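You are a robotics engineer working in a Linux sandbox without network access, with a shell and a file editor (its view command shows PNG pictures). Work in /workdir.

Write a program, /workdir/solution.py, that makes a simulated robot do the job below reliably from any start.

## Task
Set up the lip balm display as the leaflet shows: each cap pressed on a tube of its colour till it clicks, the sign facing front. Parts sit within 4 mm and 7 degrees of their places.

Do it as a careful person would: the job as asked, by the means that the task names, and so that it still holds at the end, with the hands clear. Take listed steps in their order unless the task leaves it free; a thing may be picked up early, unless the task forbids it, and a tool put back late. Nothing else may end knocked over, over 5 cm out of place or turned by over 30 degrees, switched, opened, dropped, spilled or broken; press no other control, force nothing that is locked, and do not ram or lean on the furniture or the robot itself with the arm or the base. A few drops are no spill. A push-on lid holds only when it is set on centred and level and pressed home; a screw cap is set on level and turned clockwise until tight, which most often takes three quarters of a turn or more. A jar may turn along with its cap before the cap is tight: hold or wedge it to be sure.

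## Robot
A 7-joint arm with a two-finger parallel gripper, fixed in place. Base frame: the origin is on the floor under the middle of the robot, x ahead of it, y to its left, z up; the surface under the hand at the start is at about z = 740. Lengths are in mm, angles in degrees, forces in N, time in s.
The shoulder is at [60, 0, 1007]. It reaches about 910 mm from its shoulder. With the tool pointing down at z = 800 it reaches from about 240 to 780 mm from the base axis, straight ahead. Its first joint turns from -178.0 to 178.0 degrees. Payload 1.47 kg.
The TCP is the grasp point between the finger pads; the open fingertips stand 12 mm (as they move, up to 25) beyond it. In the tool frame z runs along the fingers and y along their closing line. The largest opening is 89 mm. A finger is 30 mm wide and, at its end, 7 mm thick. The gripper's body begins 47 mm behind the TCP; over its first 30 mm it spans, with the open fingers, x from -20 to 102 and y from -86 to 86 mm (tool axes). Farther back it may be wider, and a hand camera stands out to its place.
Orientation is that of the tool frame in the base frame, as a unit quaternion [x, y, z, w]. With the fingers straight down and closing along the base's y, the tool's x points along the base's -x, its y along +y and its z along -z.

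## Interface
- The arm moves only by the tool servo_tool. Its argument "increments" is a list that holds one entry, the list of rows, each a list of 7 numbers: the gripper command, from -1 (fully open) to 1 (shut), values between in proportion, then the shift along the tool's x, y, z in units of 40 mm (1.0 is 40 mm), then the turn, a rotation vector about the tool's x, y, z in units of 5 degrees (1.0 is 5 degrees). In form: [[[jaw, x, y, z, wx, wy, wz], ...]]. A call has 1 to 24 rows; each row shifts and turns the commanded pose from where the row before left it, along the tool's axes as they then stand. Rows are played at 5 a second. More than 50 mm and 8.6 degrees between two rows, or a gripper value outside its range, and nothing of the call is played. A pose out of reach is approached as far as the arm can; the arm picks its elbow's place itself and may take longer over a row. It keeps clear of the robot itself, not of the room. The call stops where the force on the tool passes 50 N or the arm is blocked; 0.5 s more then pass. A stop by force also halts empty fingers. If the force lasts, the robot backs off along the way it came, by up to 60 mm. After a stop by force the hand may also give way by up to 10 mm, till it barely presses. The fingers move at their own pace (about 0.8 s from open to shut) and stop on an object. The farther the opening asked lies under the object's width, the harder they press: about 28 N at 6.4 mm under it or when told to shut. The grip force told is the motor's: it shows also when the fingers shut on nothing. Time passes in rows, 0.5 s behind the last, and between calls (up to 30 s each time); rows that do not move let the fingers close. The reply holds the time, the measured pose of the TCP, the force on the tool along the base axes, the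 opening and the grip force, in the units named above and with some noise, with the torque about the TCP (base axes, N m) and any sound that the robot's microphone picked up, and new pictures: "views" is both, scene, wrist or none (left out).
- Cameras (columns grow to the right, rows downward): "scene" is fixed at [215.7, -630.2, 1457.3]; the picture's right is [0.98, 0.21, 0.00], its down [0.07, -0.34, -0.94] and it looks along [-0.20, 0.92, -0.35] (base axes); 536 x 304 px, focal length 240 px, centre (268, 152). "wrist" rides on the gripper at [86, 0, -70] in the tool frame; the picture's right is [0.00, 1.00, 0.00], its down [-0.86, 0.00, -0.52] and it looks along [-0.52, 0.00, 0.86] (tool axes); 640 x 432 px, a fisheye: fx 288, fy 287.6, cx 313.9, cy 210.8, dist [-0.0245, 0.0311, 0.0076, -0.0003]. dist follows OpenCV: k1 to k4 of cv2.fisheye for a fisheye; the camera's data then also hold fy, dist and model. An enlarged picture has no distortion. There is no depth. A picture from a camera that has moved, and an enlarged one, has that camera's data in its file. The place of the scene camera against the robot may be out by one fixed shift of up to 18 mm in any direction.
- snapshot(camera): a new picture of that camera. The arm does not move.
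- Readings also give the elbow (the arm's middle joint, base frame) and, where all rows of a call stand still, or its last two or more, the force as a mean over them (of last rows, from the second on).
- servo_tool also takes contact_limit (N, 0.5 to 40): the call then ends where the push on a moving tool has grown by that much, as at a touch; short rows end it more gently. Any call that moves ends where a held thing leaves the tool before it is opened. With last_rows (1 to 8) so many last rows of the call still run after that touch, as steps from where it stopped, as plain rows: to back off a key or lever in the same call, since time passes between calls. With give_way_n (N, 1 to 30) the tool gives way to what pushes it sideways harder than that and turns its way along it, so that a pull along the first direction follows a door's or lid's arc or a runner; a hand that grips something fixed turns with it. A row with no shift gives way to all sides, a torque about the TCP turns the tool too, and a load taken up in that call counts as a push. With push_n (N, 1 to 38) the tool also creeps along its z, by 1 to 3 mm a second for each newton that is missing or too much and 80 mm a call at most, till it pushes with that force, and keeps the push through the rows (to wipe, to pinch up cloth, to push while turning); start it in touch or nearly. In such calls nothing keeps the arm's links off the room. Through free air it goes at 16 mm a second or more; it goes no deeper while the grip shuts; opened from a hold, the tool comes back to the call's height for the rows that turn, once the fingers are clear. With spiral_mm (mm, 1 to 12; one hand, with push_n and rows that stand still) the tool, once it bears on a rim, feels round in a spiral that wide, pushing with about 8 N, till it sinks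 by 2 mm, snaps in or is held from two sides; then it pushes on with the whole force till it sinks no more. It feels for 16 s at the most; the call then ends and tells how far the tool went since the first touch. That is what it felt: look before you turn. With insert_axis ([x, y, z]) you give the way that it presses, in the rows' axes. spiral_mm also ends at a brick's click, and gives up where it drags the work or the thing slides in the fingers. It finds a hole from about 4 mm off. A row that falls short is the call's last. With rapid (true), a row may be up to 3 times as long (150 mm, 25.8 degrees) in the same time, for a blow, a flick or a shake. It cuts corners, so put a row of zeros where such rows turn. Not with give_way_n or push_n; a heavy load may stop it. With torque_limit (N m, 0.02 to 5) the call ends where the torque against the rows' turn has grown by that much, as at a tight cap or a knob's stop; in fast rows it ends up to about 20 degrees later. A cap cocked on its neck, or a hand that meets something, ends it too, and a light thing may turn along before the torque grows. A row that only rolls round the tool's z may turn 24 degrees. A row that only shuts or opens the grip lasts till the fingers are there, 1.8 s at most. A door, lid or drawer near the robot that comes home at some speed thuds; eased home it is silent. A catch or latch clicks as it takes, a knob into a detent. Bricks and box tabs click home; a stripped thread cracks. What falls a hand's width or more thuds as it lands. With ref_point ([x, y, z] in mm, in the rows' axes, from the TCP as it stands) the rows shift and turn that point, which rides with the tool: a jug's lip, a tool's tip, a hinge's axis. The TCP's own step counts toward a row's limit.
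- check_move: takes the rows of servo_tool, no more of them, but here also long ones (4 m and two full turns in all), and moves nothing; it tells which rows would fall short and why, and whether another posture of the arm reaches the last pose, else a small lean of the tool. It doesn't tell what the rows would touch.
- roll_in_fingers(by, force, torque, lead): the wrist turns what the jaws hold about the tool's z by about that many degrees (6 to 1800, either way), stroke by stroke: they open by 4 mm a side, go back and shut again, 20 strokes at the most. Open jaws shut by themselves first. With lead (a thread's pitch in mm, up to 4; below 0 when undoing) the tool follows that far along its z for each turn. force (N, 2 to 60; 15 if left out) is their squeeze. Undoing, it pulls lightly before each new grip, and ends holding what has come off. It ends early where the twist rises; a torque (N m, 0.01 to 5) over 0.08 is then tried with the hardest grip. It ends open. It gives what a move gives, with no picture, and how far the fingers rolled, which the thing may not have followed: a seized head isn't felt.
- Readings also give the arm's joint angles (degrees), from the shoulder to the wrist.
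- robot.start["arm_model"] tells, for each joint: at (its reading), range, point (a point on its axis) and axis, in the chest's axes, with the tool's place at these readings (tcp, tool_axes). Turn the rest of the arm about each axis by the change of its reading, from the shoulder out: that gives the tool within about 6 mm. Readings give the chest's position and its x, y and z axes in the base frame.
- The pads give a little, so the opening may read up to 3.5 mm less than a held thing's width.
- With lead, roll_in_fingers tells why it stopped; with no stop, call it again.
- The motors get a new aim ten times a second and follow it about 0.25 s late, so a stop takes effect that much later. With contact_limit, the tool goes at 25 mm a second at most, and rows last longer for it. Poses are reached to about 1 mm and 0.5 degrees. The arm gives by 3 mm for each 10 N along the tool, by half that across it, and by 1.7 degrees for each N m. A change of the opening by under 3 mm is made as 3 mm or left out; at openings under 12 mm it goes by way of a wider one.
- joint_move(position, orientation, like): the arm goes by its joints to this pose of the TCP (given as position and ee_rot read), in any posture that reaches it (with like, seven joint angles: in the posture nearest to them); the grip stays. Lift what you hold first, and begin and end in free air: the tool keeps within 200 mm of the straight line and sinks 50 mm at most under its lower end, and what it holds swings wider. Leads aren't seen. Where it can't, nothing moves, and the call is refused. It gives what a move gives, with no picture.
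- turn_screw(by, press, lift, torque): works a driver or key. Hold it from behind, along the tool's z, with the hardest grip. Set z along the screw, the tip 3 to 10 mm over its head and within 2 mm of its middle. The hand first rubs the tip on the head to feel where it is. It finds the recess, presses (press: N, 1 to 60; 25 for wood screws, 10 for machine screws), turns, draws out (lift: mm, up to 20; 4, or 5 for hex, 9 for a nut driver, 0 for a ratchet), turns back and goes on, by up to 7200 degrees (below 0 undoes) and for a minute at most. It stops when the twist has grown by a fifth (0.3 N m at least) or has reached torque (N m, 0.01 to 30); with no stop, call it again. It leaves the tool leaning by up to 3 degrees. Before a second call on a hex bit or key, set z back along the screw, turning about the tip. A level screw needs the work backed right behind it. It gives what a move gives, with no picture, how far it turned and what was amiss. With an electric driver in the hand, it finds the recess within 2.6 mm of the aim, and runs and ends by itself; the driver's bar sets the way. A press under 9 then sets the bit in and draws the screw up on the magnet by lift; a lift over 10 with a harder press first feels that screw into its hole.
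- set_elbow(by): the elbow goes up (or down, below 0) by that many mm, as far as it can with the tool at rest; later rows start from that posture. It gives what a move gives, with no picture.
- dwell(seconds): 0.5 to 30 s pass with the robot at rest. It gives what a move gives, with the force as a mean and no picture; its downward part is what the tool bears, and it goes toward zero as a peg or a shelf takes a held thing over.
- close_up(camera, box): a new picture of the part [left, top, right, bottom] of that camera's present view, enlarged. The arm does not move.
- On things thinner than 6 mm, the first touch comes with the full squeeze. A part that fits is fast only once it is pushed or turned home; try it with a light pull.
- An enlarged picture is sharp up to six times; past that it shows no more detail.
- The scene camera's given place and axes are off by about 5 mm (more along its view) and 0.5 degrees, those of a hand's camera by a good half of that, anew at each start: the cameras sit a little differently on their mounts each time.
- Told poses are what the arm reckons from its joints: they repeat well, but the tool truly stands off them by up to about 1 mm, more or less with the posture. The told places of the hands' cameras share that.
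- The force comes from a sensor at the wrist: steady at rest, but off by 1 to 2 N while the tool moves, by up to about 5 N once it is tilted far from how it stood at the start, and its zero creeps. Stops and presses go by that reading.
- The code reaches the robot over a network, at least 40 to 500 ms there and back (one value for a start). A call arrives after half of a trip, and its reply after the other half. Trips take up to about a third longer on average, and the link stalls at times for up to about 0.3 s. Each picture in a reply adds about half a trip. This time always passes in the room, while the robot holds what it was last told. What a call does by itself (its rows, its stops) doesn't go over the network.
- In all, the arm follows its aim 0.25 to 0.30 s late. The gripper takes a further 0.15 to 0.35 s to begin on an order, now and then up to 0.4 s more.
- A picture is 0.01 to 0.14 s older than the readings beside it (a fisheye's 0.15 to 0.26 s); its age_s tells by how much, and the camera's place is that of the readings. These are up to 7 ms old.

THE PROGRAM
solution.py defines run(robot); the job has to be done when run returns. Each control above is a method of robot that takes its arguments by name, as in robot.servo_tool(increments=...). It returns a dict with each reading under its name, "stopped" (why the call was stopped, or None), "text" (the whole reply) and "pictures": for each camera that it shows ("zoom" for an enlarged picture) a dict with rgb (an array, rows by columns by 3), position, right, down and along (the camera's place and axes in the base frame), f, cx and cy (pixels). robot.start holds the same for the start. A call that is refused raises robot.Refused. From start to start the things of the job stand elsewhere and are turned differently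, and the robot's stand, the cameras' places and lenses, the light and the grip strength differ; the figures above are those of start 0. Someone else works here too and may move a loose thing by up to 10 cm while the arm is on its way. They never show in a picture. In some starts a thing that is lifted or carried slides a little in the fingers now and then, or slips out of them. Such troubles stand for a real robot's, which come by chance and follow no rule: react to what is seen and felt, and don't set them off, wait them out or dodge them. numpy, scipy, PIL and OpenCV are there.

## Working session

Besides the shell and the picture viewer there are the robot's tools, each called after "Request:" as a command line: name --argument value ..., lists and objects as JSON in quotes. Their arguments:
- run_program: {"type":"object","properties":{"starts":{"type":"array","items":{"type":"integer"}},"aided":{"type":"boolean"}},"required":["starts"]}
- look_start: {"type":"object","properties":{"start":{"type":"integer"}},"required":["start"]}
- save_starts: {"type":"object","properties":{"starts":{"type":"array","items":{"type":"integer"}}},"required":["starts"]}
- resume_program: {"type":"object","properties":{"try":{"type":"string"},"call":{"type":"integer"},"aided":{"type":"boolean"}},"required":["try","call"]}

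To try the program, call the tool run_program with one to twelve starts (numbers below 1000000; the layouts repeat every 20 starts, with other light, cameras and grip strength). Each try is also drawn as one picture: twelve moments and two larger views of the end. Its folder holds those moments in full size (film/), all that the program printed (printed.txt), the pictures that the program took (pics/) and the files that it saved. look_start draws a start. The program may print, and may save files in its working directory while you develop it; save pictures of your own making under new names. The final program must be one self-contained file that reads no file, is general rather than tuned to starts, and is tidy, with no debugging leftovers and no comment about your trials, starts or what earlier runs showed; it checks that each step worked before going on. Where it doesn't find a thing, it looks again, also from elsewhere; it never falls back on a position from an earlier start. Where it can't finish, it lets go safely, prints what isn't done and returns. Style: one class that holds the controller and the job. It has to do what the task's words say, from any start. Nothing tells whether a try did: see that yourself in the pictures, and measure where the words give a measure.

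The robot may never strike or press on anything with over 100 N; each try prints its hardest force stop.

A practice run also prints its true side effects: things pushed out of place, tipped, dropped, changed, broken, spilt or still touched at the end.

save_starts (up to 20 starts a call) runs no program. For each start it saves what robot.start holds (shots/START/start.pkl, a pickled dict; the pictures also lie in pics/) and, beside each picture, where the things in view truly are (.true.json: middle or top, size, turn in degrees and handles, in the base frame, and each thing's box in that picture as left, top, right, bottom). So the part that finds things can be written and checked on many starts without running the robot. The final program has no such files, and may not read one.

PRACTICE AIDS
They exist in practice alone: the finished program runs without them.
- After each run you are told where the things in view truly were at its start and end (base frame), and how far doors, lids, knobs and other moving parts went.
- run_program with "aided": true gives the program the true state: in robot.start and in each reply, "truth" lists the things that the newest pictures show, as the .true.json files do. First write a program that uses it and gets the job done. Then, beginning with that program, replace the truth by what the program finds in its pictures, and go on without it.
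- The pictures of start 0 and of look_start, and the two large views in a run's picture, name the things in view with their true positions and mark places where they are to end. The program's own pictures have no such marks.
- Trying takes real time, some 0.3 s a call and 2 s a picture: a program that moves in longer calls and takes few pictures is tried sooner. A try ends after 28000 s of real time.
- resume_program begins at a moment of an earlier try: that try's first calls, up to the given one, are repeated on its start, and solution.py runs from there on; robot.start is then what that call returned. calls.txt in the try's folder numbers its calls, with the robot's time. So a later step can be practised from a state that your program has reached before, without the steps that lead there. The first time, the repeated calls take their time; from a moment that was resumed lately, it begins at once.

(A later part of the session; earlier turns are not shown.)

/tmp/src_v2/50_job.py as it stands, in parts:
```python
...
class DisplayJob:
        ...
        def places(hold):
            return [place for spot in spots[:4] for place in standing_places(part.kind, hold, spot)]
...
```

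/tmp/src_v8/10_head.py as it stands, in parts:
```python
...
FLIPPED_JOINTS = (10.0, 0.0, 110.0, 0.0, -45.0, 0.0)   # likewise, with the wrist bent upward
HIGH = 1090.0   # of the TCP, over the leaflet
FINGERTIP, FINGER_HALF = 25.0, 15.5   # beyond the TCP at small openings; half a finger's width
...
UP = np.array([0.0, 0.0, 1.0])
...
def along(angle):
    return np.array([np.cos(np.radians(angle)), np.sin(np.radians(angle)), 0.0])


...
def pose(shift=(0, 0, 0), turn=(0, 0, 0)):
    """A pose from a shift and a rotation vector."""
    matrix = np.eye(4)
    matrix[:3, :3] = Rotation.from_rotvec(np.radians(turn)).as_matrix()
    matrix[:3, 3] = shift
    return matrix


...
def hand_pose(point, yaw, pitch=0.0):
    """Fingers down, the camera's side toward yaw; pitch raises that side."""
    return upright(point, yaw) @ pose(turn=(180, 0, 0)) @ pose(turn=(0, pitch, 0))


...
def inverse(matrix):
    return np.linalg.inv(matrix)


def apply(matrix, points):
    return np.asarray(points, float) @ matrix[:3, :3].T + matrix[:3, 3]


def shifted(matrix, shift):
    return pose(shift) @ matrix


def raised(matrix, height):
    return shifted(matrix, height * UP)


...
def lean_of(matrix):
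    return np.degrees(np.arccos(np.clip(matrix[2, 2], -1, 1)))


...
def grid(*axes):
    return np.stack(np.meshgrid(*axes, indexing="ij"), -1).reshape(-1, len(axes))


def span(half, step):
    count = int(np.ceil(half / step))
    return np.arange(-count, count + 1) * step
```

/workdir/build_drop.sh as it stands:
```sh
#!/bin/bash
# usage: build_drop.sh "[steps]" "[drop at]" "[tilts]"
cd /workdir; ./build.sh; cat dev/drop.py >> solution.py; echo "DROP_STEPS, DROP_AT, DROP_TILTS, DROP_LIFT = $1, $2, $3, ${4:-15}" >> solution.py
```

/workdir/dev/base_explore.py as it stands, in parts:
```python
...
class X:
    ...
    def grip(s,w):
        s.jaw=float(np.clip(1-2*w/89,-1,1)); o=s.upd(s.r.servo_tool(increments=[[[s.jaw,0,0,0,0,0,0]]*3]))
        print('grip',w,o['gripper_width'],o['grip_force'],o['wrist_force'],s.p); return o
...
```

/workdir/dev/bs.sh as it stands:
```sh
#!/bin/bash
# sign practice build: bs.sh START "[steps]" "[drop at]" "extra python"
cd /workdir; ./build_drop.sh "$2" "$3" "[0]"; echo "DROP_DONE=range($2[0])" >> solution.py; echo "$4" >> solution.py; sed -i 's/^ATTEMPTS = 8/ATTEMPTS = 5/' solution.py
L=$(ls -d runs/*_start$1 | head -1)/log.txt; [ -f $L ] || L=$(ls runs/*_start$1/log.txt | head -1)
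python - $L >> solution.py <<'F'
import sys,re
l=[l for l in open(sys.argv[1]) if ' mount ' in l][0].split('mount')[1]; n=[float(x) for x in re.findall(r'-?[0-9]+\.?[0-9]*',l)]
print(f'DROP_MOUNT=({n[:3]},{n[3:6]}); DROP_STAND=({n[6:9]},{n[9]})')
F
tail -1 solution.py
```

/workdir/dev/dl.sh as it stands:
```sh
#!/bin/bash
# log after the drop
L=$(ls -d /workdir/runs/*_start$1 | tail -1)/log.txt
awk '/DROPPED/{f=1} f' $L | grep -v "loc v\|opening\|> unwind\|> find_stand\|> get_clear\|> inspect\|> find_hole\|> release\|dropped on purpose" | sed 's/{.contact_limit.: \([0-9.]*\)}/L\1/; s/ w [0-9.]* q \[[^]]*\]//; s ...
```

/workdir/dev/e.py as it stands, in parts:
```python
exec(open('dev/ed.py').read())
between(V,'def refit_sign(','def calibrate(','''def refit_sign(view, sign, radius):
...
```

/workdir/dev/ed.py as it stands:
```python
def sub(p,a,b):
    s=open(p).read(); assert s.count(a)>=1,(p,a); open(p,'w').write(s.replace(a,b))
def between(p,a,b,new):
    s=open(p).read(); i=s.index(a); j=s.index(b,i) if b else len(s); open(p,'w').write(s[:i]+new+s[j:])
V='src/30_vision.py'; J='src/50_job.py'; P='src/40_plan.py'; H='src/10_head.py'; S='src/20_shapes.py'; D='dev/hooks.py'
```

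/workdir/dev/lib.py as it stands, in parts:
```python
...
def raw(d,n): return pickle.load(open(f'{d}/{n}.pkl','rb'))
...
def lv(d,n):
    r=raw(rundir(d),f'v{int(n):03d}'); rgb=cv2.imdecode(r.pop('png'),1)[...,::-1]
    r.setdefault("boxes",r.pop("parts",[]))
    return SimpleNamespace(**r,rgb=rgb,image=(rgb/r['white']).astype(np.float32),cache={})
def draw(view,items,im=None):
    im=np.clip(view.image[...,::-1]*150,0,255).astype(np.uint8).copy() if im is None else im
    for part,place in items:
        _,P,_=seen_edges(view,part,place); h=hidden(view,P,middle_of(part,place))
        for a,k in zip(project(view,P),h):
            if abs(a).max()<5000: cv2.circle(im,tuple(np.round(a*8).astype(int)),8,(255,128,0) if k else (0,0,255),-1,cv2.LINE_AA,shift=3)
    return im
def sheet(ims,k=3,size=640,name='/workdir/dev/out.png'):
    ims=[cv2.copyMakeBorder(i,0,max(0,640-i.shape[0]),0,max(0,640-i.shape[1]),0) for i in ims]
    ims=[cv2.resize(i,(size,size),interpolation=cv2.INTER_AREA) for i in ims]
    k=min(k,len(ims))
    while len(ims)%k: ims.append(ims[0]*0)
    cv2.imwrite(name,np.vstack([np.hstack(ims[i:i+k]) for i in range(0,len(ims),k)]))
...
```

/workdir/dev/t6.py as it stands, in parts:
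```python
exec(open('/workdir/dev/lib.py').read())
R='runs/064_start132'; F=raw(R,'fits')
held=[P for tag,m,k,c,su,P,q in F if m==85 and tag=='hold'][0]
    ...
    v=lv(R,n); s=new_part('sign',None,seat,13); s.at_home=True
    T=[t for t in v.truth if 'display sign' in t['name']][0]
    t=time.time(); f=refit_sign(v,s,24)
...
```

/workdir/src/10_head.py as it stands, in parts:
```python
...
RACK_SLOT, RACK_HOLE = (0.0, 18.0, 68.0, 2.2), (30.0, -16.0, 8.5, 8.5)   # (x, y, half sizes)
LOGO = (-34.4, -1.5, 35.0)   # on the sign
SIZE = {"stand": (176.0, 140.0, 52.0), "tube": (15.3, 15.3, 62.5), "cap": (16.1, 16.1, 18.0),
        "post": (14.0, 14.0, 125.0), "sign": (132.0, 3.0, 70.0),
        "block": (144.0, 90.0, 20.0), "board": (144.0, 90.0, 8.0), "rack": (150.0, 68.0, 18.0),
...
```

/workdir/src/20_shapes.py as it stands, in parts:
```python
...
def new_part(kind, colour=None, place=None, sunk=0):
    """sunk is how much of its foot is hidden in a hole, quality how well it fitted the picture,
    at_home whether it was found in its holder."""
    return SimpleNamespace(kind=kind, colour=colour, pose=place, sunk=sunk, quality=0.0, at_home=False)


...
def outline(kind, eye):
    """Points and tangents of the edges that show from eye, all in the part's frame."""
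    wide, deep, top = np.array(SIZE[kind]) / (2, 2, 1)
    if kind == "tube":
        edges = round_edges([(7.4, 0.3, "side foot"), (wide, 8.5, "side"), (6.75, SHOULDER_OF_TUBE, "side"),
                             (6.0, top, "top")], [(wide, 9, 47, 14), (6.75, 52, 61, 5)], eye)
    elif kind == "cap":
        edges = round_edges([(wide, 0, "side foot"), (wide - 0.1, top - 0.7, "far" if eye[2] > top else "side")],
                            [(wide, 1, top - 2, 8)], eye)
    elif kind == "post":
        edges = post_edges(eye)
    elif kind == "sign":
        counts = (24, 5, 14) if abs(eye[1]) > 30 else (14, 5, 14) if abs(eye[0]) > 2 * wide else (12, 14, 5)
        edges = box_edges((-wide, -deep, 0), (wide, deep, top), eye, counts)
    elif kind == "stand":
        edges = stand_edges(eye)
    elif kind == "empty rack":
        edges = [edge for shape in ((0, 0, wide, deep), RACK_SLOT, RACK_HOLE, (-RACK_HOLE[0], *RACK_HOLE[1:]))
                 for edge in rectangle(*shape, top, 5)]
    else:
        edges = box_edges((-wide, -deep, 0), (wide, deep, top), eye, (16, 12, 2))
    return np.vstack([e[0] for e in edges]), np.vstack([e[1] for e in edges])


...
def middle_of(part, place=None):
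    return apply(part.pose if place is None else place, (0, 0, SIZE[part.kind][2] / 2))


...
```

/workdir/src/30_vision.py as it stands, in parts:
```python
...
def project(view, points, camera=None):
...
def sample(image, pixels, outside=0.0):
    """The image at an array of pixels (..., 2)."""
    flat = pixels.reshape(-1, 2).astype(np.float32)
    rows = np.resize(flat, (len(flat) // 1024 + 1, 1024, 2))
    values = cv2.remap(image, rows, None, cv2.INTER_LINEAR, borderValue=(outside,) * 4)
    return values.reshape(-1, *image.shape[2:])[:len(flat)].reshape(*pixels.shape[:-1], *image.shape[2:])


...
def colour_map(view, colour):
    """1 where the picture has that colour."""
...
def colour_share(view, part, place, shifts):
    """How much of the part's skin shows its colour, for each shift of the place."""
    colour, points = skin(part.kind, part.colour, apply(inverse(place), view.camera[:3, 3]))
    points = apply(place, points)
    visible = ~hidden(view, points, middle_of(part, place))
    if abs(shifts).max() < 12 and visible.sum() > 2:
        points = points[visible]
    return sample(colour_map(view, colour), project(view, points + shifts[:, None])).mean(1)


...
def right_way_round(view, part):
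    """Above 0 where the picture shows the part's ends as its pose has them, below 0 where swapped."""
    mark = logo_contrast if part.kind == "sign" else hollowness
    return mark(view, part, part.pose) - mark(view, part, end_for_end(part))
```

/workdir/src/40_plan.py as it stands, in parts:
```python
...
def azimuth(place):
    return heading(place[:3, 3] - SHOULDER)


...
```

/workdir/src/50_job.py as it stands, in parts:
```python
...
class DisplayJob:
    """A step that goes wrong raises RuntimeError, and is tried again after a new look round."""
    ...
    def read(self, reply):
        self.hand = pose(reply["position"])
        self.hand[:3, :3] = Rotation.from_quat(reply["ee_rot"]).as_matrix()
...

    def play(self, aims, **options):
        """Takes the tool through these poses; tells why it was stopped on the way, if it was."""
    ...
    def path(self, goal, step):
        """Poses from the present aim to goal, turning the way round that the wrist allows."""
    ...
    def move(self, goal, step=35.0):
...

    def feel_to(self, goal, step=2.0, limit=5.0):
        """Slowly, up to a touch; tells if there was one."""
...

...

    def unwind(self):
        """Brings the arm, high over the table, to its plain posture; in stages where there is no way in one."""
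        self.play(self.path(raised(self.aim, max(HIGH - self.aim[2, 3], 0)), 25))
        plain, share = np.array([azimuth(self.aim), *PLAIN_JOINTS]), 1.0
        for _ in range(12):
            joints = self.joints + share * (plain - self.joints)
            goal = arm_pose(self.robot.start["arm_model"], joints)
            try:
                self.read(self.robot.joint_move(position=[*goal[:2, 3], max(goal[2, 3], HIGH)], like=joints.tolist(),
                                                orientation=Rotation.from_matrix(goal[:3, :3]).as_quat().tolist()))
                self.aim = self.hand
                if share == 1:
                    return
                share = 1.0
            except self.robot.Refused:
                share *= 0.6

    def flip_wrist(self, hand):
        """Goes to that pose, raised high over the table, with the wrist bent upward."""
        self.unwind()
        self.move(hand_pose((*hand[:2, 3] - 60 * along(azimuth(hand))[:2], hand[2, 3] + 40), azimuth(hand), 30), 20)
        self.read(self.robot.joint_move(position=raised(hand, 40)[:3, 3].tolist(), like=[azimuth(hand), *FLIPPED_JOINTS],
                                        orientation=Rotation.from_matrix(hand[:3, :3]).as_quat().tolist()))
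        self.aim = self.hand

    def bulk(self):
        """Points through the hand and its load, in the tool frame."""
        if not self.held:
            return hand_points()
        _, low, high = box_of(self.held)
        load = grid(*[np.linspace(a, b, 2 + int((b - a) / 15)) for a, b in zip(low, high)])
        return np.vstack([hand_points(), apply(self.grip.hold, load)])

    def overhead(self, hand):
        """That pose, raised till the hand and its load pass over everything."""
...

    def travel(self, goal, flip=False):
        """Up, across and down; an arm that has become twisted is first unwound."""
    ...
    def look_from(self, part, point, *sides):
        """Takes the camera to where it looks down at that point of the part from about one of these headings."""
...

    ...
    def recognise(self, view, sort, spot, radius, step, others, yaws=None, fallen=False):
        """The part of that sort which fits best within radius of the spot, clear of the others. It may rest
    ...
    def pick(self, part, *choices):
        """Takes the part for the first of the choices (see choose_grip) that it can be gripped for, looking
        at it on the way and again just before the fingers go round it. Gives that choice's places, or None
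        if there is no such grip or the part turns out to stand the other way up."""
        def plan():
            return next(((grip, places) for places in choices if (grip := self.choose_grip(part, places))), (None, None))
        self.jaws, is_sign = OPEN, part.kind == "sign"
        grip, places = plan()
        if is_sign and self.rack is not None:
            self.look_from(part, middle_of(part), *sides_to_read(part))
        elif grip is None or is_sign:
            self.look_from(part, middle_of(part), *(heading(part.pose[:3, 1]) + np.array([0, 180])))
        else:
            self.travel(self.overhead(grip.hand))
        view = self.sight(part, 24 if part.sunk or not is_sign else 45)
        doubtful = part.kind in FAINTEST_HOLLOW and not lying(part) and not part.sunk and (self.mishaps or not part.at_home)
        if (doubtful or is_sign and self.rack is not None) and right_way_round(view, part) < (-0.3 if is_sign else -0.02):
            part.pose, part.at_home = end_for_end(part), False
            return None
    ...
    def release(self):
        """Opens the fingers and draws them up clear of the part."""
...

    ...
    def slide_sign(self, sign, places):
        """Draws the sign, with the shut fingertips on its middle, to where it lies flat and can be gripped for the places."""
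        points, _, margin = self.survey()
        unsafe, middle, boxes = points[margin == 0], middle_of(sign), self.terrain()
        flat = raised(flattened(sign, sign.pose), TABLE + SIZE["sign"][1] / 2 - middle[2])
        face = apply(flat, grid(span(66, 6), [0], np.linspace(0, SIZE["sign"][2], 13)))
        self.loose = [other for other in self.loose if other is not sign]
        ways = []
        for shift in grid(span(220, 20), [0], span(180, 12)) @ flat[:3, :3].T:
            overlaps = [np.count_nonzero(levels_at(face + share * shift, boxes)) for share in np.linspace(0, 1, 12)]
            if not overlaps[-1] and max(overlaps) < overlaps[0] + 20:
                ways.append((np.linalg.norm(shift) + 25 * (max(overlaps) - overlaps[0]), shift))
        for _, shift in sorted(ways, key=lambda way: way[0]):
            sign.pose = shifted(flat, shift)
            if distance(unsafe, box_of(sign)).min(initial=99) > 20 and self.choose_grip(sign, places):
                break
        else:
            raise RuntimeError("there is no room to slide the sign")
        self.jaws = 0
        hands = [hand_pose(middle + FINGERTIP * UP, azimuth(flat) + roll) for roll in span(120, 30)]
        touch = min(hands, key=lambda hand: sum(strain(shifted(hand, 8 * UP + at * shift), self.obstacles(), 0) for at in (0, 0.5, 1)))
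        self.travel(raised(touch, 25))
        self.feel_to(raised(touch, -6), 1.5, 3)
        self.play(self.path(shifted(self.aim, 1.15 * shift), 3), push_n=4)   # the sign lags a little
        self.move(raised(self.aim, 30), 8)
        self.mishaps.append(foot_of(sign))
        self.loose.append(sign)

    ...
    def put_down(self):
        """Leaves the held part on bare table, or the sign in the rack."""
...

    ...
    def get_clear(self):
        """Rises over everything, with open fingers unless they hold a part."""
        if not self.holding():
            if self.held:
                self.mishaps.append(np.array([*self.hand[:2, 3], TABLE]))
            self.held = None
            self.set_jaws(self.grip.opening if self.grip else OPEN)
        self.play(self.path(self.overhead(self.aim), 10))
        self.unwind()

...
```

View /workdir/dev/out.png

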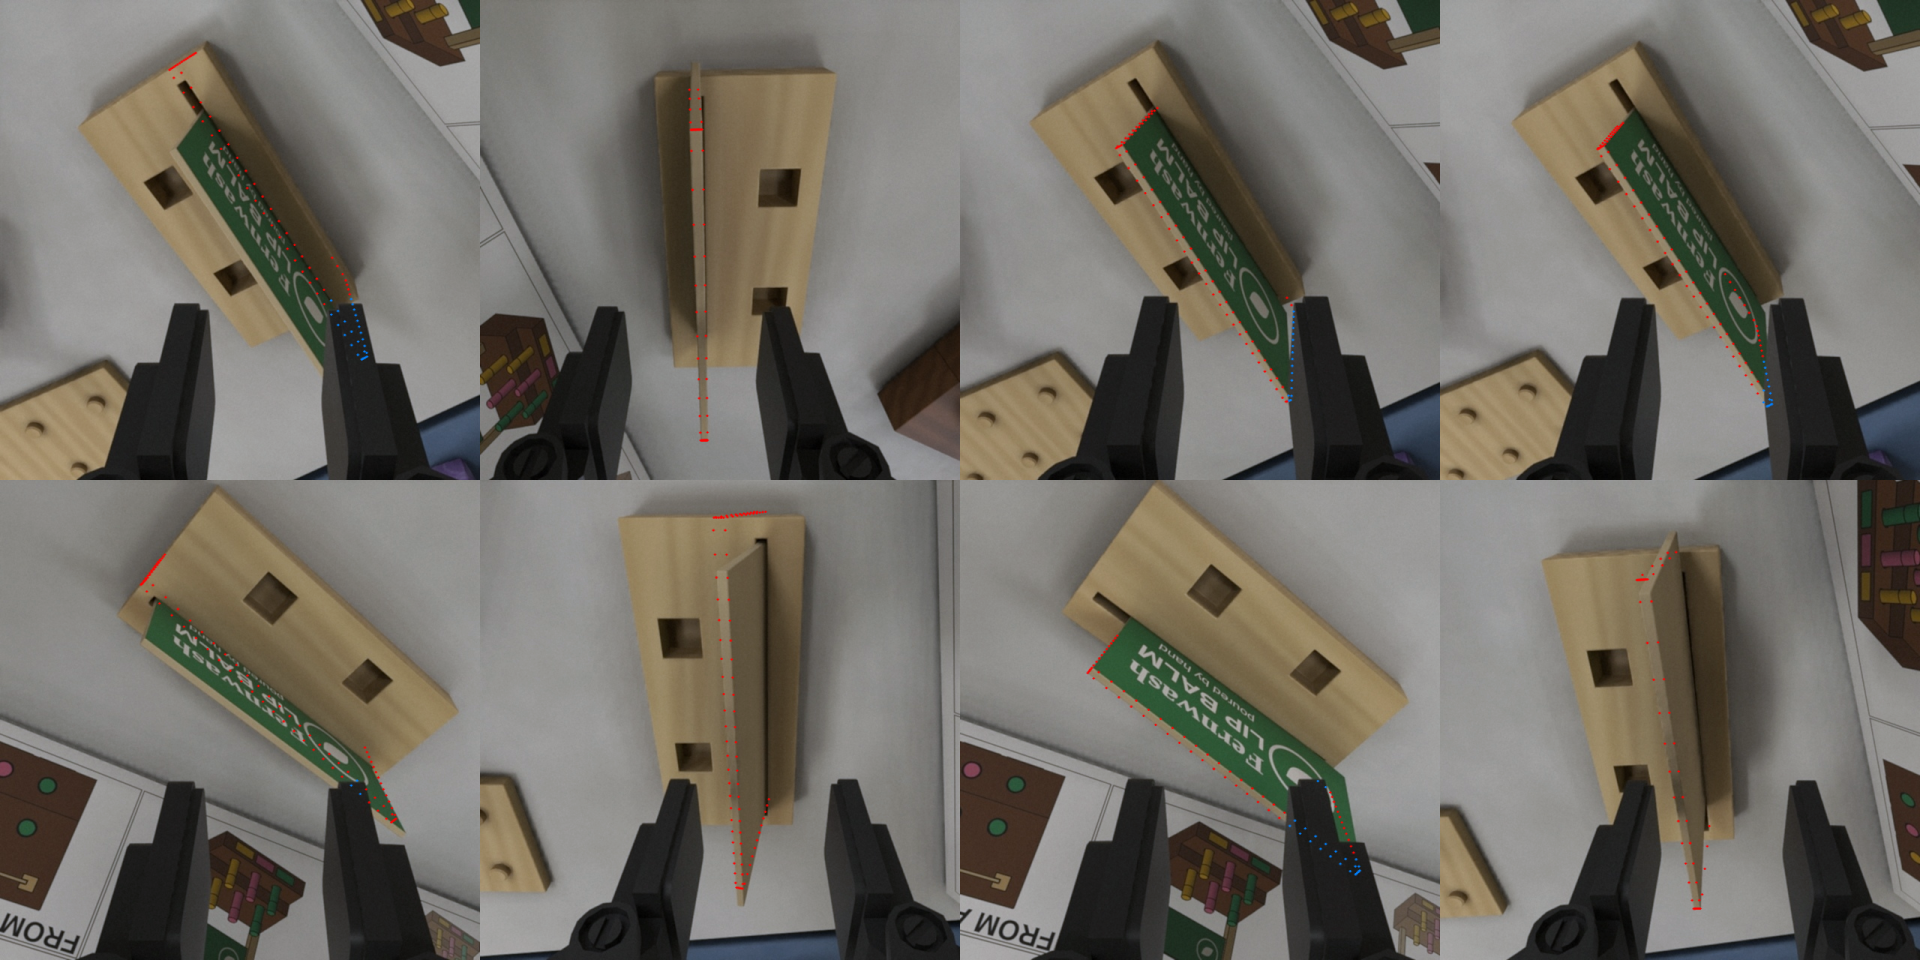

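```bash
cd /workdir && python - <<'E'
exec(open('dev/ed.py').read())
sub(V,'''    """How much of the part's skin shows its colour, for each shift of the place."""''','''    """How much of the part's skin shows its colour, for each shift of the place; green beside the sign counts against it."""''')
sub(V,'''    return sample(colour_map(view, colour), project(view, points + shifts[:, None])).mean(1)
''','''    shares = sample(colour_map(view, colour), project(view, points + shifts[:, None])).mean(1)
    if part.kind == "sign":
        shares -= 2 * sample(colour_map(view, "green"), project(view, apply(place, SIGN_SURROUND) + shifts[:, None])).mean(1)
    return shares
''')
E
cat > dev/t7.py <<'E'
exec(open('/workdir/dev/lib.py').read())
SIGN_SURROUND=np.vstack([grid((-70,70),[0],(25,45,65)),grid(span(50,25),[0],[78])])
cases=[('066_start132',[113,123,133]),('063_start132',[70]),('064_start132',[120])]
ims=[]
for R,ns in cases:
  R='runs/'+R; F=raw(R,'fits')
  rack=[P for tag,m,k,c,su,P,q in F if k=='empty rack'][-1]
  J=DisplayJob.__new__(DisplayJob); J.rack=rack; J.mishaps=[rack[:3,3]]; J.holders={}; J.stand=new_part('stand')
  for n in ns:
    v=lv(R,n); v.boxes=[b for b in v.boxes if abs(b[2][0]-66)>0.1]
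    T=[t for t in v.truth if 'display sign' in t['name']][0]
    for step,yaws in ((2.5,None),(1.5,T['yaw']+0.7+span(8,2))):
        t=time.time(); f=J.recognise(v,new_part('sign'),apply(rack,(0,18,31)),24,step,[],yaws)
        if f.pose is None: print(n,'none'); continue
        print(n,step,'eye',apply(inverse(f.pose),v.camera[:3,3]).round(),'q',round(f.quality,2),'err',middle_of(f)-T['centre'],'tilt',f.pose[2,0].round(3),T['tilt'],'rwr',round(float(right_way_round(v,f)),2),round(time.time()-t,1))
        ims.append(draw(v,[(f,f.pose)]))
sheet(ims,4,480)
E
python dev/t7.py
```

```text
113 2.5 eye [ 86. -56. 260.] q 0.86 err [-1.31 -3.48  0.54] tilt -0.126 6 rwr 0.42 1.9
113 1.5 eye [ 65. -77. 248.] q 0.77 err [-12.16  18.01   0.57] tilt -0.118 6 rwr 0.34 2.1
123 2.5 eye [ 93. -85. 246.] q 0.8 err [1.24 1.59 0.65] tilt -0.079 6 rwr 0.53 2.1
123 1.5 eye [ 89. -73. 254.] q 0.86 err [-0.12 -0.84  0.7 ] tilt -0.102 6 rwr 1.12 2.1
133 2.5 eye [ 66. -77. 247.] q 0.59 err [-12.5   17.9    0.65] tilt -0.107 6 rwr 0.08 2.1
133 1.5 eye [ 83. -69. 255.] q 0.79 err [-0.1  -1.91  0.59] tilt -0.127 6 rwr 1.3 2.1
70 2.5 eye [ 86. -60. 261.] q 0.88 err [ 0.28 -0.94 -0.41] tilt 0.002 9 rwr 1.14 0.6
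70 1.5 eye [ 86. -60. 261.] q 0.88 err [ 0.28 -0.94 -0.41] tilt 0.002 9 rwr 1.14 0.5
120 2.5 eye [ 67. -86. 258.] q 0.64 err [-0.51 -0.97  0.62] tilt -0.105 6 rwr 0.32 1.9
120 1.5 eye [ 66. -99. 253.] q 0.97 err [ 0.42 -0.33  0.68] tilt -0.106 6 rwr 0.67 1.1
```

```bash
cd /workdir && python - <<'E'
exec(open('dev/ed.py').read())
sub(H,"LOGO = (-34.4, -1.5, 35.0)   # on the sign\n","LOGO = (-34.4, -1.5, 35.0)   # on the sign\nSIGN_SURROUND = [(x, 0, z) for x in (-70, 70) for z in (25, 45, 65)] + [(x, 0, 78) for x in range(-50, 51, 25)]\n")
sub(J,"""        if is_sign and self.rack is not None:
            self.look_from(part""","""        if is_sign and self.rack is not None:
            self.jaws = 0   # so that they hide less
            self.look_from(part""")
E
sed -i '/^SIGN_SURROUND/d' dev/t7.py; dev/bs.sh 129 "[14]" "[14]" "DROP_FRACTION=0.25"
```

```text
2014 solution.py
DROP_MOUNT=([0.84, -1.53, -1.49],[-0.33, -0.28, 0.65]); DROP_STAND=([496.8, 235.6, 740.0],59.4)
```

Request:
resume_program --try "055_start129" --call 325 --aided true

```text
start 129: the program ran to its end; ended at 829 s after 123 calls; force stops 0; side effects: none; picture: runs/067_start129/film.png
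truly, at the start (base frame, mm): display stand middle [498.0, 237.0, 766.0], turned 60.0 degrees; mint lip balm middle [334.0, 361.0, 776.0], turned -113.0 degrees; rose lip balm middle [266.0, 368.0, 776.0], turned -88.0 degrees; honey lip balm middle [347.0, 428.0, 776.0], turned -63.0 degrees; mint lip balm middle [294.0, 331.0, 776.0], turned -38.0 degrees; rose lip balm middle [374.0, 391.0, 776.0], turned -13.0 degrees; honey lip balm middle [307.0, 398.0, 776.0], turned 12.0 degrees; sign post middle [685.0, 136.0, 806.0], turned -47.0 degrees; sign post middle [726.0, 92.0, 806.0], turned -137.0 degrees; display sign middle [732.0, 139.0, 781.0], turned -47.0 degrees; balm cap middle [509.0, 17.0, 757.0], turned 129.0 degrees; balm cap middle [616.0, 44.0, 757.0], turned 129.0 degrees; balm cap middle [577.0, 13.0, 757.0], turned 129.0 degrees; balm cap middle [587.0, 80.0, 757.0], turned 129.0 degrees; balm cap middle [548.0, 48.0, 757.0], turned 129.0 degrees; balm cap middle [538.0, -19.0, 757.0], turned 129.0 degrees
truly, at the end (base frame, mm): display stand middle [498.0, 237.0, 766.0], turned 60.0 degrees; mint lip balm middle [515.0, 175.0, 781.0], turned 169.0 degrees; rose lip balm middle [496.0, 238.0, 803.0], turned -98.0 degrees; honey lip balm middle [559.0, 253.0, 781.0], turned -144.0 degrees; mint lip balm middle [474.0, 199.0, 803.0], turned -132.0 degrees; honey lip balm middle [519.0, 277.0, 803.0], turned -62.0 degrees; sign post middle [421.0, 202.0, 824.0], turned 60.0 degrees; sign post middle [489.0, 321.0, 825.0], turned -120.0 degrees; display sign middle [454.0, 261.0, 875.0], turned 60.0 degrees; balm cap middle [474.0, 199.0, 830.0], turned 167.0 degrees; balm cap middle [537.0, 214.0, 808.0], turned 126.0 degrees; balm cap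 middle [559.0, 253.0, 808.0], turned 99.0 degrees; balm cap middle [515.0, 175.0, 808.0], turned 128.0 degrees; balm cap middle [496.0, 238.0, 830.0], turned 160.0 degrees; balm cap middle [519.0, 277.0, 830.0], turned -178.0 degrees; pouring block middle [320.0, 379.0, 750.0], turned -53.0 degrees
sign: dropped on purpose
```

```bash
cd /workdir && dev/dl.sh 129 90
```

```text
617 DROPPED sign [629.4 180.6 822.1] yaw -5.8 lean 0.5
624 > do_step sign  call 25
630 > take_stock call 29
640 sheet v14 sign  [673.6 156.4 767.9] yaw -28.0 lean 106.0 q 0.95 err [-3.2  0.2  0.3] tilt 106 yaw -28.0
640 > stand_sign_up sign call 41
640 > pick sign   call 41
640 grip [687. 104. 784.] roll 36 pitch 24*-1 open 78.0 cost 7.5 strain 5.3
647 sheet v19 sign  [644.3  94.6 747.8] yaw 151.9 lean 74.5 q 0.94 err [-2.6 -1.2 -0.8] tilt 106 yaw -28.0
647 hollowness (right way round) v19 0.0
647 grip [701.  96. 784.] roll 35 pitch 25*-1 open 78.0 cost 8.25 strain 5.0
653 sheet v20 sign  [644.9  96.  747.6] yaw 152.1 lean 74.8 q 1.00 err [-2.1  0.3 -1.2] tilt 106 yaw -28.0
660 call 48 L3 p [700.4, 95.3, 793.2] F [0.4, -0.3, -0.7] |  | 
664 call 49 L3 p [701.7, 99.4, 780.1] F [0.8, 0.1, -0.6] |  | 
667 > set_in_rack  call 51
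669 > flip_wrist  call 52
684 hold v21 sign  [721.4 175.8 844.2] yaw -8.2 lean 90.4 q 0.99 err [-0.4  0.7 -1. ] tilt 90 yaw 142.0
684 hold [-38.21 -35.    38.68] -> [-38.06 -34.72  37.41] turn [-0.18 -0.2   0.23]
691 call 62 L5.0 p [713.7, 125.1, 862.1] F [0.6, -0.7, 2.4] |  | 
695 > stand_sign_up sign call 64
695 > free_spots call 64
710 > pick sign  call 71
710 grip [741. 121. 882.] roll 58 pitch 0*-1 open 38.0 cost 1.5 strain 0.2
715 hollowness (right way round) v24 1.13
715 grip [739. 117. 882.] roll 58 pitch 1*1 open 38.0 cost 1.5 strain 0.3
727 call 78 L5.0 p [739.2, 118.2, 881.5] F [0.7, 0.1, -0.3] |  | 
731 > roll_upright  call 80
743 call 84 L2 p [435.3, 80.7, 875.7] F [0.5, -0.1, 0.2] | row 14: touch | 
747 call 85 L25 p [403.7, 101.0, 855.5] F [-3.6, 1.2, 10.3] |  | 
751 call 86 L5 p [388.0, 109.3, 815.0] F [-1.1, 0.9, 4.1] |  | 
756 call 88 L8 p [390.1, 108.6, 807.5] F [0.7, 0.1, 0.5] | row 12: touch | 
757 > set_in_rack  call 89
767 hold v26 sign  [743.5 152.  777.3] yaw 131.6 lean 0.2 q 0.70 err [-0.6 -2.2 -0.7] tilt 1 yaw 132.0
767 hold [43.83  0.55 68.45] -> [43.82  1.83 68.45] turn [-0.    0.    0.28]
773 call 96 L5.0 p [695.4, 174.9, 824.5] F [0.9, -0.1, -0.2] | row 16: touch | 
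776 call 98 L5.0 p [697.3, 172.4, 824.6] F [0.4, 0.1, -0.4] | row 5: touch | 
779 call 100 L5.0 p [698.8, 171.7, 812.6] F [-0.3, 0.0, 2.4] |  | 
783 > pick sign  call 102
789 hollowness (right way round) v27 1.14
799 call 110 L5.0 p [722.6, 135.5, 818.0] F [0.8, -0.1, -0.5] |  | 
802 > set_in sign call 112
809 hold v29 sign  [471.5 249.5 907.3] yaw 59.1 lean 0.2 q 1.00 err [-0.5 -0.4  0.3] tilt 0 yaw 59.0
809 hold [ 0.06 -0.   72.2 ] -> [-1.56  0.68 72.2 ] turn [-0.05 -0.29  0.26]
816 call 117 L5.0 p [453.4, 262.0, 934.0] F [0.4, -0.1, -0.5] |  | 
820 call 118 L5.0 p [454.3, 262.0, 912.7] F [0.7, 0.2, 0.5] | row 14: touch | 
827 > withdraw  call 122
828 end cpu 27
```

```bash
cd /workdir && dev/bs.sh 130 "[14]" "[14]" "DROP_FRACTION=0.12"
```

```text
2014 solution.py
DROP_MOUNT=([-2.17, -2.1, 4.38],[0.12, 0.31, 0.01]); DROP_STAND=([359.0, 247.0, 740.0],81.4)
```

Request:
resume_program --try "056_start130" --call 339 --aided true

```text
start 130: the program ran to its end; ended at 1456 s after 324 calls; force stops 0; side effects: none; picture: runs/068_start130/film.png
truly, at the start (base frame, mm): display stand middle [358.0, 246.0, 766.0], turned 81.0 degrees; mint lip balm middle [297.0, 467.0, 776.0], turned -91.0 degrees; rose lip balm middle [232.0, 447.0, 776.0], turned -66.0 degrees; honey lip balm middle [283.0, 534.0, 776.0], turned -41.0 degrees; mint lip balm middle [272.0, 424.0, 776.0], turned -16.0 degrees; rose lip balm middle [322.0, 510.0, 776.0], turned 9.0 degrees; honey lip balm middle [257.0, 490.0, 776.0], turned 34.0 degrees; sign post middle [640.0, 245.0, 806.0], turned -44.0 degrees; sign post middle [684.0, 204.0, 806.0], turned -134.0 degrees; display sign middle [687.0, 251.0, 781.0], turned -44.0 degrees; balm cap middle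 [498.0, 124.0, 757.0], turned -165.0 degrees; balm cap middle [596.0, 99.0, 757.0], turned 110.0 degrees; balm cap middle [549.0, 82.0, 757.0], turned 110.0 degrees; balm cap middle [580.0, 142.0, 757.0], turned 110.0 degrees; balm cap middle [533.0, 125.0, 757.0], turned 110.0 degrees; balm cap middle [502.0, 65.0, 757.0], turned 110.0 degrees
truly, at the end (base frame, mm): display stand middle [358.0, 246.0, 766.0], turned 81.0 degrees; rose lip balm middle [356.0, 247.0, 803.0], turned -87.0 degrees; honey lip balm middle [410.0, 284.0, 781.0], turned 71.0 degrees; rose lip balm middle [403.0, 239.0, 781.0], turned -121.0 degrees; honey lip balm middle [363.0, 291.0, 803.0], turned -48.0 degrees; sign post middle [299.0, 187.0, 824.0], turned 81.0 degrees; sign post middle [319.0, 321.0, 824.0], turned -99.0 degrees; display sign middle [545.0, 329.0, 754.0], turned -59.0 degrees; balm cap middle [350.0, 202.0, 830.0], turned -113.0 degrees; balm cap middle [403.0, 239.0, 808.0], turned 89.0 degrees; balm cap middle [410.0, 284.0, 808.0], turned 96.0 degrees; balm cap middle [396.0, 195.0, 808.0], turned 87.0 degrees; balm cap middle [356.0, 247.0, 830.0], turned 165.0 degrees; balm cap middle [363.0, 291.0, 830.0], turned 166.0 degrees; sign holder middle [604.0, 325.0, 749.0], turned -59.0 degrees; leaflet middle [628.0, 532.0, 873.0], turned -50.0 degrees
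sign: dropped on purpose
sign: the sign can't be gripped for its place
sign: the sign is not in the fingers
sign: the sign is not where it was
sign: the sign can't be gripped for its place
FAILED sign
```

```bash
cd /workdir && dev/bs.sh 131 "[14]" "[14]" "DROP_FRACTION=0.35"
```

```text
2014 solution.py
DROP_MOUNT=([2.26, -0.47, -2.47],[-0.14, -0.46, 0.63]); DROP_STAND=([482.8, -173.0, 740.0],103.5)
```

Request:
resume_program --try "056_start131" --call 364 --aided true

```text
start 131: the program ran to its end; ended at 838 s after 121 calls; force stops 0; side effects: balm sign is still touched; picture: runs/069_start131/film.png
truly, at the start (base frame, mm): display stand middle [483.0, -173.0, 766.0], turned 104.0 degrees; mint lip balm middle [368.0, -19.0, 776.0], turned -146.0 degrees; rose lip balm middle [315.0, 23.0, 776.0], turned -121.0 degrees; honey lip balm middle [415.0, 30.0, 776.0], turned -96.0 degrees; mint lip balm middle [318.0, -23.0, 776.0], turned -71.0 degrees; rose lip balm middle [418.0, -16.0, 776.0], turned -46.0 degrees; honey lip balm middle [365.0, 27.0, 776.0], turned -21.0 degrees; sign post middle [558.0, -376.0, 806.0], turned -91.0 degrees; sign post middle [557.0, -436.0, 806.0], turned 179.0 degrees; display sign middle [594.0, -406.0, 781.0], turned -91.0 degrees; balm cap middle [285.0, -388.0, 757.0], turned 29.0 degrees; balm cap middle [399.0, -385.0, 757.0], turned 108.0 degrees; balm cap middle [351.0, -401.0, 757.0], turned 108.0 degrees; balm cap middle [385.0, -342.0, 757.0], turned 108.0 degrees; balm cap middle [337.0, -357.0, 757.0], turned 108.0 degrees; balm cap middle [303.0, -416.0, 757.0], turned 108.0 degrees
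truly, at the end (base frame, mm): display stand middle [483.0, -173.0, 766.0], turned 104.0 degrees; mint lip balm middle [492.0, -217.0, 803.0], turned -104.0 degrees; sign post middle [451.0, -251.0, 824.0], turned 104.0 degrees; sign post middle [417.0, -119.0, 824.0], turned -76.0 degrees; display sign middle [529.0, -369.0, 1003.0], turned -38.0 degrees; balm cap middle [492.0, -217.0, 830.0], turned 6.0 degrees; balm cap middle [470.0, -129.0, 830.0], turned 96.0 degrees; sign holder middle [574.0, -406.0, 749.0], turned -91.0 degrees; gift soap middle [565.0, -585.0, 776.0], turned -96.0 degrees; gift soap middle [485.0, -585.0, 776.0], turned -86.0 degrees; cap board middle [344.0, -379.0, 746.0], turned -72.0 degrees; gift soap middle [405.0, -585.0, 776.0], turned -91.0 degrees; leaflet middle [759.0, -164.0, 873.0], turned -93.0 degrees; soap sleeve middle [565.0, -675.0, 765.0], turned -96.0 degrees; soap sleeve middle [485.0, -675.0, 765.0], turned -91.0 degrees; soap sleeve middle [405.0, -675.0, 765.0], turned -86.0 degrees
sign: dropped on purpose
sign: it found no way there; nothing moved
sign: it found no way there; nothing moved
sign: it found no way there; nothing moved
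sign: it found no way there; nothing moved
FAILED sign
withdrawing: it found no way there; nothing moved
withdrawing: it found no way there; nothing moved
withdrawing: it found no way there; nothing moved
withdrawing: it found no way there; nothing moved
withdrawing: it found no way there; nothing moved
```

```bash
cd /workdir && dev/bs.sh 140 "[14]" "[14]" "DROP_FRACTION=0.22"
```

```text
2014 solution.py
DROP_MOUNT=([-1.89, -1.88, 3.82],[-0.06, -0.28, -0.11]); DROP_STAND=([365.4, 325.6, 740.0],-143.3)
```

Request:
resume_program --try "056_start140" --call 335 --aided true

```text
start 140: the program ran to its end; ended at 1574 s after 397 calls; force stops 0; side effects: none; picture: runs/070_start140/film.png
truly, at the start (base frame, mm): display stand middle [365.0, 326.0, 766.0], turned -143.0 degrees; mint lip balm middle [205.0, 370.0, 776.0], turned -90.0 degrees; rose lip balm middle [140.0, 349.0, 776.0], turned -65.0 degrees; honey lip balm middle [190.0, 436.0, 776.0], turned -40.0 degrees; mint lip balm middle [180.0, 326.0, 776.0], turned -15.0 degrees; rose lip balm middle [230.0, 413.0, 776.0], turned 10.0 degrees; honey lip balm middle [165.0, 392.0, 776.0], turned 35.0 degrees; sign post middle [543.0, 265.0, 806.0], turned -42.0 degrees; sign post middle [588.0, 225.0, 806.0], turned -132.0 degrees; display sign middle [590.0, 272.0, 781.0], turned -42.0 degrees; balm cap middle [385.0, 122.0, 757.0], turned 131.0 degrees; balm cap middle [490.0, 154.0, 757.0], turned 131.0 degrees; balm cap middle [452.0, 121.0, 757.0], turned 131.0 degrees; balm cap middle [460.0, 188.0, 757.0], turned 131.0 degrees; balm cap middle [420.0, 170.0, 757.0], turned -45.0 degrees; balm cap middle [400.0, 91.0, 757.0], turned 29.0 degrees
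truly, at the end (base frame, mm): display stand middle [365.0, 326.0, 766.0], turned -143.0 degrees; sign post middle [449.0, 327.0, 824.0], turned -143.0 degrees; sign post middle [340.0, 246.0, 824.0], turned 36.0 degrees; display sign middle [629.0, 318.0, 753.0], turned -40.0 degrees; balm cap middle [402.0, 351.0, 830.0], turned 98.0 degrees; balm cap middle [366.0, 325.0, 830.0], turned 61.0 degrees; sign holder middle [594.0, 278.0, 749.0], turned -40.0 degrees; gift soap middle [742.0, 127.0, 776.0], turned -51.0 degrees; leaflet middle [571.0, 611.0, 873.0], turned -47.0 degrees; gift soap middle [686.0, 71.0, 776.0], turned -41.0 degrees; cap board middle [438.0, 138.0, 746.0], turned -48.0 degrees; gift soap middle [629.0, 14.0, 776.0], turned -46.0 degrees; soap sleeve middle [806.0, 64.0, 765.0], turned -51.0 degrees; soap sleeve middle [750.0, 7.0, 765.0], turned -46.0 degrees; soap sleeve middle [693.0, -50.0, 765.0], turned -41.0 degrees
sign: dropped on purpose
sign: the sign is not in the fingers
sign: the sign can't be gripped for its place
sign: the sign can't be gripped for its place
sign: the fingers met something on the way to the sign
FAILED sign
```

```bash
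cd /workdir && W=130 dev/dl.sh 130 45; echo; W=130 dev/dl.sh 131 24
```

```text
718 DROPPED sign [597.4 250.2 801.7] yaw -12.4 lean 0.0
725 > do_step sign  call 25
733 > take_stock call 29
742 sheet v13 sign  [612.5 187.1 742.3] yaw 135.9 lean 67.7 q 0.95 err [0.9 1.5 0.6] tilt 112 yaw -44.0
742 > stand_sign_up sign call 38
742 > pick sign   call 38
750 sheet v16 sign  [611.4 186.4 742.1] yaw 136.0 lean 68.0 q 0.97 err [0.  0.7 0.2] tilt 112 yaw -44.0
750 hollowness (right way round) v16 0.0
750 > slide_sign sign  call 40
762 grip [506. 333. 764.] roll -99 pitch 25*-1 open 78.0 cost 7.5 strain 2.8
777 call 49 L3 p [633.9, 210.6, 785.5] F [0.1, -0.8, 1.3] | row 16: touch | 
783 call 50 {'push_n': 4} p [581.2, 258.8, 783.9] F [0.8, -1.9, 2.6] |  | 
788 call 51 {'push_n': 4} p [532.9, 305.8, 777.6] F [0.3, -1.9, 1.7] |  | 
791 call 52 {'push_n': 4} p [518.6, 321.0, 775.6] F [0.2, -1.1, 1.6] |  | 
792 > stand_sign_up sign call 53
792 > pick sign   call 53
792 grip [506. 333. 764.] roll -99 pitch 25*-1 open 78.0 cost 7.5 strain 2.8
796 sheet v19 sign  [551.5 258.8 742.4] yaw 124.6 lean 69.9 q 1.00 err [0.5 0.6 0.5] tilt 110 yaw -55.0
796 hollowness (right way round) v19 0.0
796 > slide_sign sign  call 56
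808 grip [540. 333. 764.] roll -90 pitch 25*-1 open 78.0 cost 6.0 strain 1.7
822 call 65 L3 p [579.3, 279.3, 785.3] F [-0.5, -0.9, 1.5] | row 16: touch | 
828 call 66 {'push_n': 4} p [540.1, 334.0, 783.1] F [0.2, -2.0, 2.5] |  | 
829 > stand_sign_up sign call 67
829 > pick sign   call 67
829 grip [540. 333. 764.] roll -90 pitch 25*-1 open 78.0 cost 6.0 strain 1.7
834 sheet v22 sign  [521.9 303.2 741.7] yaw 114.7 lean 70.2 q 1.00 err [ 0.8  0.  -0.4] tilt 109 yaw -65.0
834 hollowness (right way round) v22 0.0
834 > slide_sign sign  call 70
846 grip [540. 342. 764.] roll -79 pitch 25*-1 open 78.0 cost 6.0 strain 1.6
857 call 77 L3 p [552.0, 316.6, 785.2] F [-0.3, -1.0, 1.0] | row 15: touch | 
860 call 78 {'push_n': 4} p [542.1, 336.9, 784.5] F [0.4, -2.8, 4.0] |  | 
861 > stand_sign_up sign call 79
861 > pick sign   call 79
861 grip [540. 342. 764.] roll -79 pitch 25*-1 open 78.0 cost 6.0 strain 1.6
866 sheet v25 sign  [576.1 342.  765.2] yaw -69.3 lean 109.9 q 1.00 err [0.3 0.3 0.4] tilt 110 yaw -69.0
866 hollowness (right way round) v25 0.0
866 > slide_sign sign  call 82
878 grip [543. 338. 764.] roll -76 pitch 25*-1 open 78.0 cost 6.0 strain 1.6
892 call 91 L3 p [546.3, 330.1, 785.3] F [-0.3, -0.9, 0.6] | row 15: touch | 
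893 call 92 {'push_n': 4} p [546.4, 330.2, 785.1] F [-0.3, -0.9, 2.0] |  | 
894 > stand_sign_up sign call 93
894 > pick sign   call 93
894 grip [543. 338. 764.] roll -76 pitch 25*-1 open 78.0 cost 6.0 strain 1.6
899 sheet v28 sign  [576.3 342.  765.3] yaw -69.3 lean 109.9 q 1.00 err [0.5 0.3 0.4] tilt 110 yaw -69.0

688 DROPPED sign [ 524.8 -294.1  874.4] yaw -173.9 lean 0.2
693 > do_step sign  call 27
700 > take_stock call 31
710 sheet v23 sign  [ 545.6 -336.8  759. ] yaw -147.1 lean 91.7 q 0.92 err [ 0.8  0.7 -1. ] tilt 93 yaw -146.0
710 > stand_sign_up sign call 46
710 > pick sign   call 46
710 grip [ 491. -330.  771.] roll 110 pitch 39*-1 open 78.0 cost 7.5 strain 6.8
719 sheet v24 sign  [ 507.7 -278.5  756.7] yaw 32.9 lean 87.1 q 0.82 err [ 0.3 -0.1 -0.6] tilt 93 yaw -146.0
719 hollowness (right way round) v24 0.0
719 grip [ 503. -322.  775.] roll 112 pitch 38*-1 open 78.0 cost 6.75 strain 10.6
728 sheet v25 sign  [ 544.1 -337.5  760.2] yaw -147.2 lean 92.7 q 0.96 err [-0.5  0.1 -0.4] tilt 93 yaw -146.0
736 call 54 L3 p [501.7, -320.5, 792.1] F [-0.4, 0.0, 0.9] |  | 
741 call 55 L3 p [502.9, -321.3, 769.4] F [-0.1, 0.3, 0.9] |  | 
744 > set_in_rack  call 57
747 > flip_wrist  call 58
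755 REFUSED joint_move it found no way there; nothing moved [-35.0, 3.2, -3.2, 114.4, 0.5, 32.5, -0.4]
758 > do_step sign  call 64
761 > put_down call 66
761 > set_in_rack  call 66
761 > flip_wrist  call 66
768 REFUSED joint_move it found no way there; nothing moved [-28.9, 2.8, -9.5, 114.9, 0.9, 32.2, -0.9]
772 > do_step sign  call 72
775 > put_down call 74
775 > set_in_rack  call 74
```

```bash
cd /workdir && W=130 dev/dl.sh 140 60
```

```text
648 DROPPED sign [508.1 282.5 832.1] yaw -81.5 lean 0.2
655 > do_step sign  call 25
663 > take_stock call 29
675 sheet v15 sign  [633.  319.8 742.5] yaw 135.5 lean 71.0 q 0.99 err [ 1.7 -0.7 -0.1] tilt 109 yaw -45.0
675 > stand_sign_up sign call 41
675 > pick sign   call 41
687 sheet v20 sign  [587.5 273.6 766.6] yaw -44.1 lean 108.4 q 0.88 err [2.9 0.1 1.5] tilt 109 yaw -45.0
687 hollowness (right way round) v20 -0.97
687 grip [610. 308. 777.] roll -106 pitch 33*-1 open 78.0 cost 6.0 strain 3.1
687 > stand_sign_up sign call 43
687 > pick sign   call 43
687 grip [610. 308. 777.] roll -106 pitch 33*-1 open 78.0 cost 6.0 strain 3.1
691 sheet v21 sign  [584.9 273.  764.5] yaw -44.6 lean 108.5 q 0.98 err [ 0.3 -0.5 -0.6] tilt 109 yaw -45.0
691 hollowness (right way round) v21 0.71
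691 > slide_sign sign  call 45
703 grip [596. 359. 764.] roll -101 pitch 25*-1 open 78.0 cost 8.25 strain 8.2
718 call 54 L3 p [609.0, 297.2, 781.2] F [1.2, 1.4, 0.1] | row 18: touch | 
721 call 55 {'push_n': 4} p [637.2, 327.0, 766.7] F [0.4, 0.8, 0.3] |  | 
723 > stand_sign_up sign call 56
723 > pick sign   call 56
723 grip [596. 359. 764.] roll -101 pitch 25*-1 open 78.0 cost 8.25 strain 8.2
730 hollowness (right way round) v24 0.81
730 > slide_sign sign  call 59
743 grip [597. 357. 764.] roll -102 pitch 25*-1 open 78.0 cost 8.25 strain 10.4
752 call 68 L3 p [610.0, 295.1, 781.3] F [1.1, 1.3, 0.8] | row 10: touch | 
755 call 69 {'push_n': 4} p [638.2, 324.0, 767.5] F [0.6, 1.4, -0.3] |  | 
757 > stand_sign_up sign call 70
757 > pick sign   call 70
757 grip [597. 357. 764.] roll -102 pitch 25*-1 open 78.0 cost 8.25 strain 10.4
765 hollowness (right way round) v27 1.04
765 > slide_sign sign  call 73
778 grip [597. 359. 764.] roll -103 pitch 25*-1 open 78.0 cost 8.25 strain 8.3
787 call 82 L3 p [612.1, 295.7, 781.0] F [1.3, 2.0, -0.5] | row 11: touch | 
791 call 83 {'push_n': 4} p [640.5, 325.5, 766.5] F [0.9, 1.2, -0.3] |  | 
792 > stand_sign_up sign call 84
792 > pick sign   call 84
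792 grip [597. 359. 764.] roll -103 pitch 25*-1 open 78.0 cost 8.25 strain 8.3
800 hollowness (right way round) v30 1.06
800 > slide_sign sign  call 87
813 grip [597. 357. 764.] roll -103 pitch 25*-1 open 78.0 cost 8.25 strain 11.0
822 call 96 L3 p [610.7, 294.0, 781.3] F [0.9, 1.5, 0.1] | row 11: touch | 
825 call 97 {'push_n': 4} p [638.4, 324.0, 767.6] F [1.0, 1.4, 0.4] |  | 
827 > stand_sign_up sign call 98
827 > pick sign   call 98
827 grip [597. 357. 764.] roll -103 pitch 25*-1 open 78.0 cost 8.25 strain 11.0
834 sheet v33 sign  [631.8 327.8 755.2] yaw 136.2 lean 73.6 q 0.86 err [-0.9  4.1 12.1] tilt 108 yaw -43.0
834 hollowness (right way round) v33 0.76
834 grip [609. 312. 787.] roll -108 pitch 26*-1 open 78.0 cost 6.0 strain 2.0
840 sheet v34 sign  [632.7 322.2 742.2] yaw 137.4 lean 71.5 q 0.97 err [ 0.1 -1.1  0.3] tilt 108 yaw -43.0
847 call 106 L3 p [615.7, 314.2, 799.8] F [2.5, 2.1, -1.6] |  | 
853 call 107 L3 p [610.8, 308.2, 778.3] F [1.8, 1.9, -1.6] |  | 
856 call 108 L3 p [610.6, 307.5, 773.6] F [1.4, 1.4, 0.0] | row 11: touch | 
859 !! the sign is not in the fingers
871 > do_step sign  call 114
879 > take_stock call 118
892 sheet v42 sign  [615.9 300.4 741.6] yaw 139.6 lean 64.2 q 0.98 err [ 1.4 -0.6  0.8] tilt 116 yaw -40.0
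892 > stand_sign_up sign call 129
892 > pick sign   call 129
902 sheet v46 sign  [575.6 253.3 772.6] yaw -39.9 lean 114.9 q 0.94 err [2.3 0.4 1.9] tilt 116 yaw -40.0
902 hollowness (right way round) v46 -1.01
```

```bash
cd /workdir && python - <<'E'
exec(open('dev/ed.py').read())
between(J,"    def flip_wrist(self, hand):","    def bulk(self):",'''    def flip_wrist(self, hand):
        """Goes over that pose, with the fingers pointing outward and the wrist bent upward."""
        point, yaw = raised(hand, 40)[:3, 3], azimuth(hand)
        self.unwind()
        self.move(hand_pose(point - 60 * along(yaw), yaw, 30), 20)
        self.go_by_joints(hand_pose(point, yaw, 180 - lean_of(hand)), [yaw, *FLIPPED_JOINTS])

''')
sub(J,'''                self.read(self.robot.joint_move(position=[*goal[:2, 3], max(goal[2, 3], HIGH)], like=joints.tolist(),
                                                orientation=Rotation.from_matrix(goal[:3, :3]).as_quat().tolist()))
                self.aim = self.hand
''','''                self.go_by_joints(raised(goal, max(HIGH - goal[2, 3], 0)), joints.tolist())
''')
sub(J,'''    def unwind(self):
''','''    def go_by_joints(self, goal, like):
        self.read(self.robot.joint_move(position=goal[:3, 3].tolist(), like=like,
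                                        orientation=Rotation.from_matrix(goal[:3, :3]).as_quat().tolist()))
        self.aim = self.hand

    def unwind(self):
''')
sub(J,'''        """Draws the sign, with the shut fingertips on its middle, to where it lies flat and can be gripped for the places."""
''','''        """Draws the sign with the shut fingertips to where it lies flat and can be gripped for the places. They
        press on its middle or, if it leans, by its low edge, so as not to drag along what it leans on."""
        spots = apply(sign.pose, [(0, 0, 35), (0, 0, 6), (0, 0, 64), (-58, 0, 35), (58, 0, 35)])
        spot = spots[np.argmin(spots[:, 2] + (0, 3, 3, 3, 3))]
''')
sub(J,"hands = [hand_pose(middle + FINGERTIP * UP, azimuth(flat) + roll)","hands = [hand_pose(spot + FINGERTIP * UP, azimuth(flat) + roll)")
sub(J,"        self.play(self.path(shifted(self.aim, 1.15 * shift), 3), push_n=4)   # the sign lags a little\n",
"        self.play([self.aim] * 10 + self.path(shifted(self.aim, shift), 3), push_n=4)\n")
sub(J,'''        if self.held:
            self.put_down()
        self.travel(raised(self.overhead(self.aim), 40))''','''        """Lets go of what is still held, as a last resort where it was taken, and rises."""
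        if self.held and attempt < 2:
            self.put_down()
        elif self.held:
            self.travel(self.overhead(self.grip.hand))
            self.feel_to(raised(self.grip.hand, -70), 4, 3)
            self.release()
        self.travel(raised(self.overhead(self.aim), 40))''')
E
dev/bs.sh 131 "[14]" "[14]" "DROP_FRACTION=0.35"
```

```text
2024 solution.py
DROP_MOUNT=([2.26, -0.47, -2.47],[-0.14, -0.46, 0.63]); DROP_STAND=([482.8, -173.0, 740.0],103.5)
```

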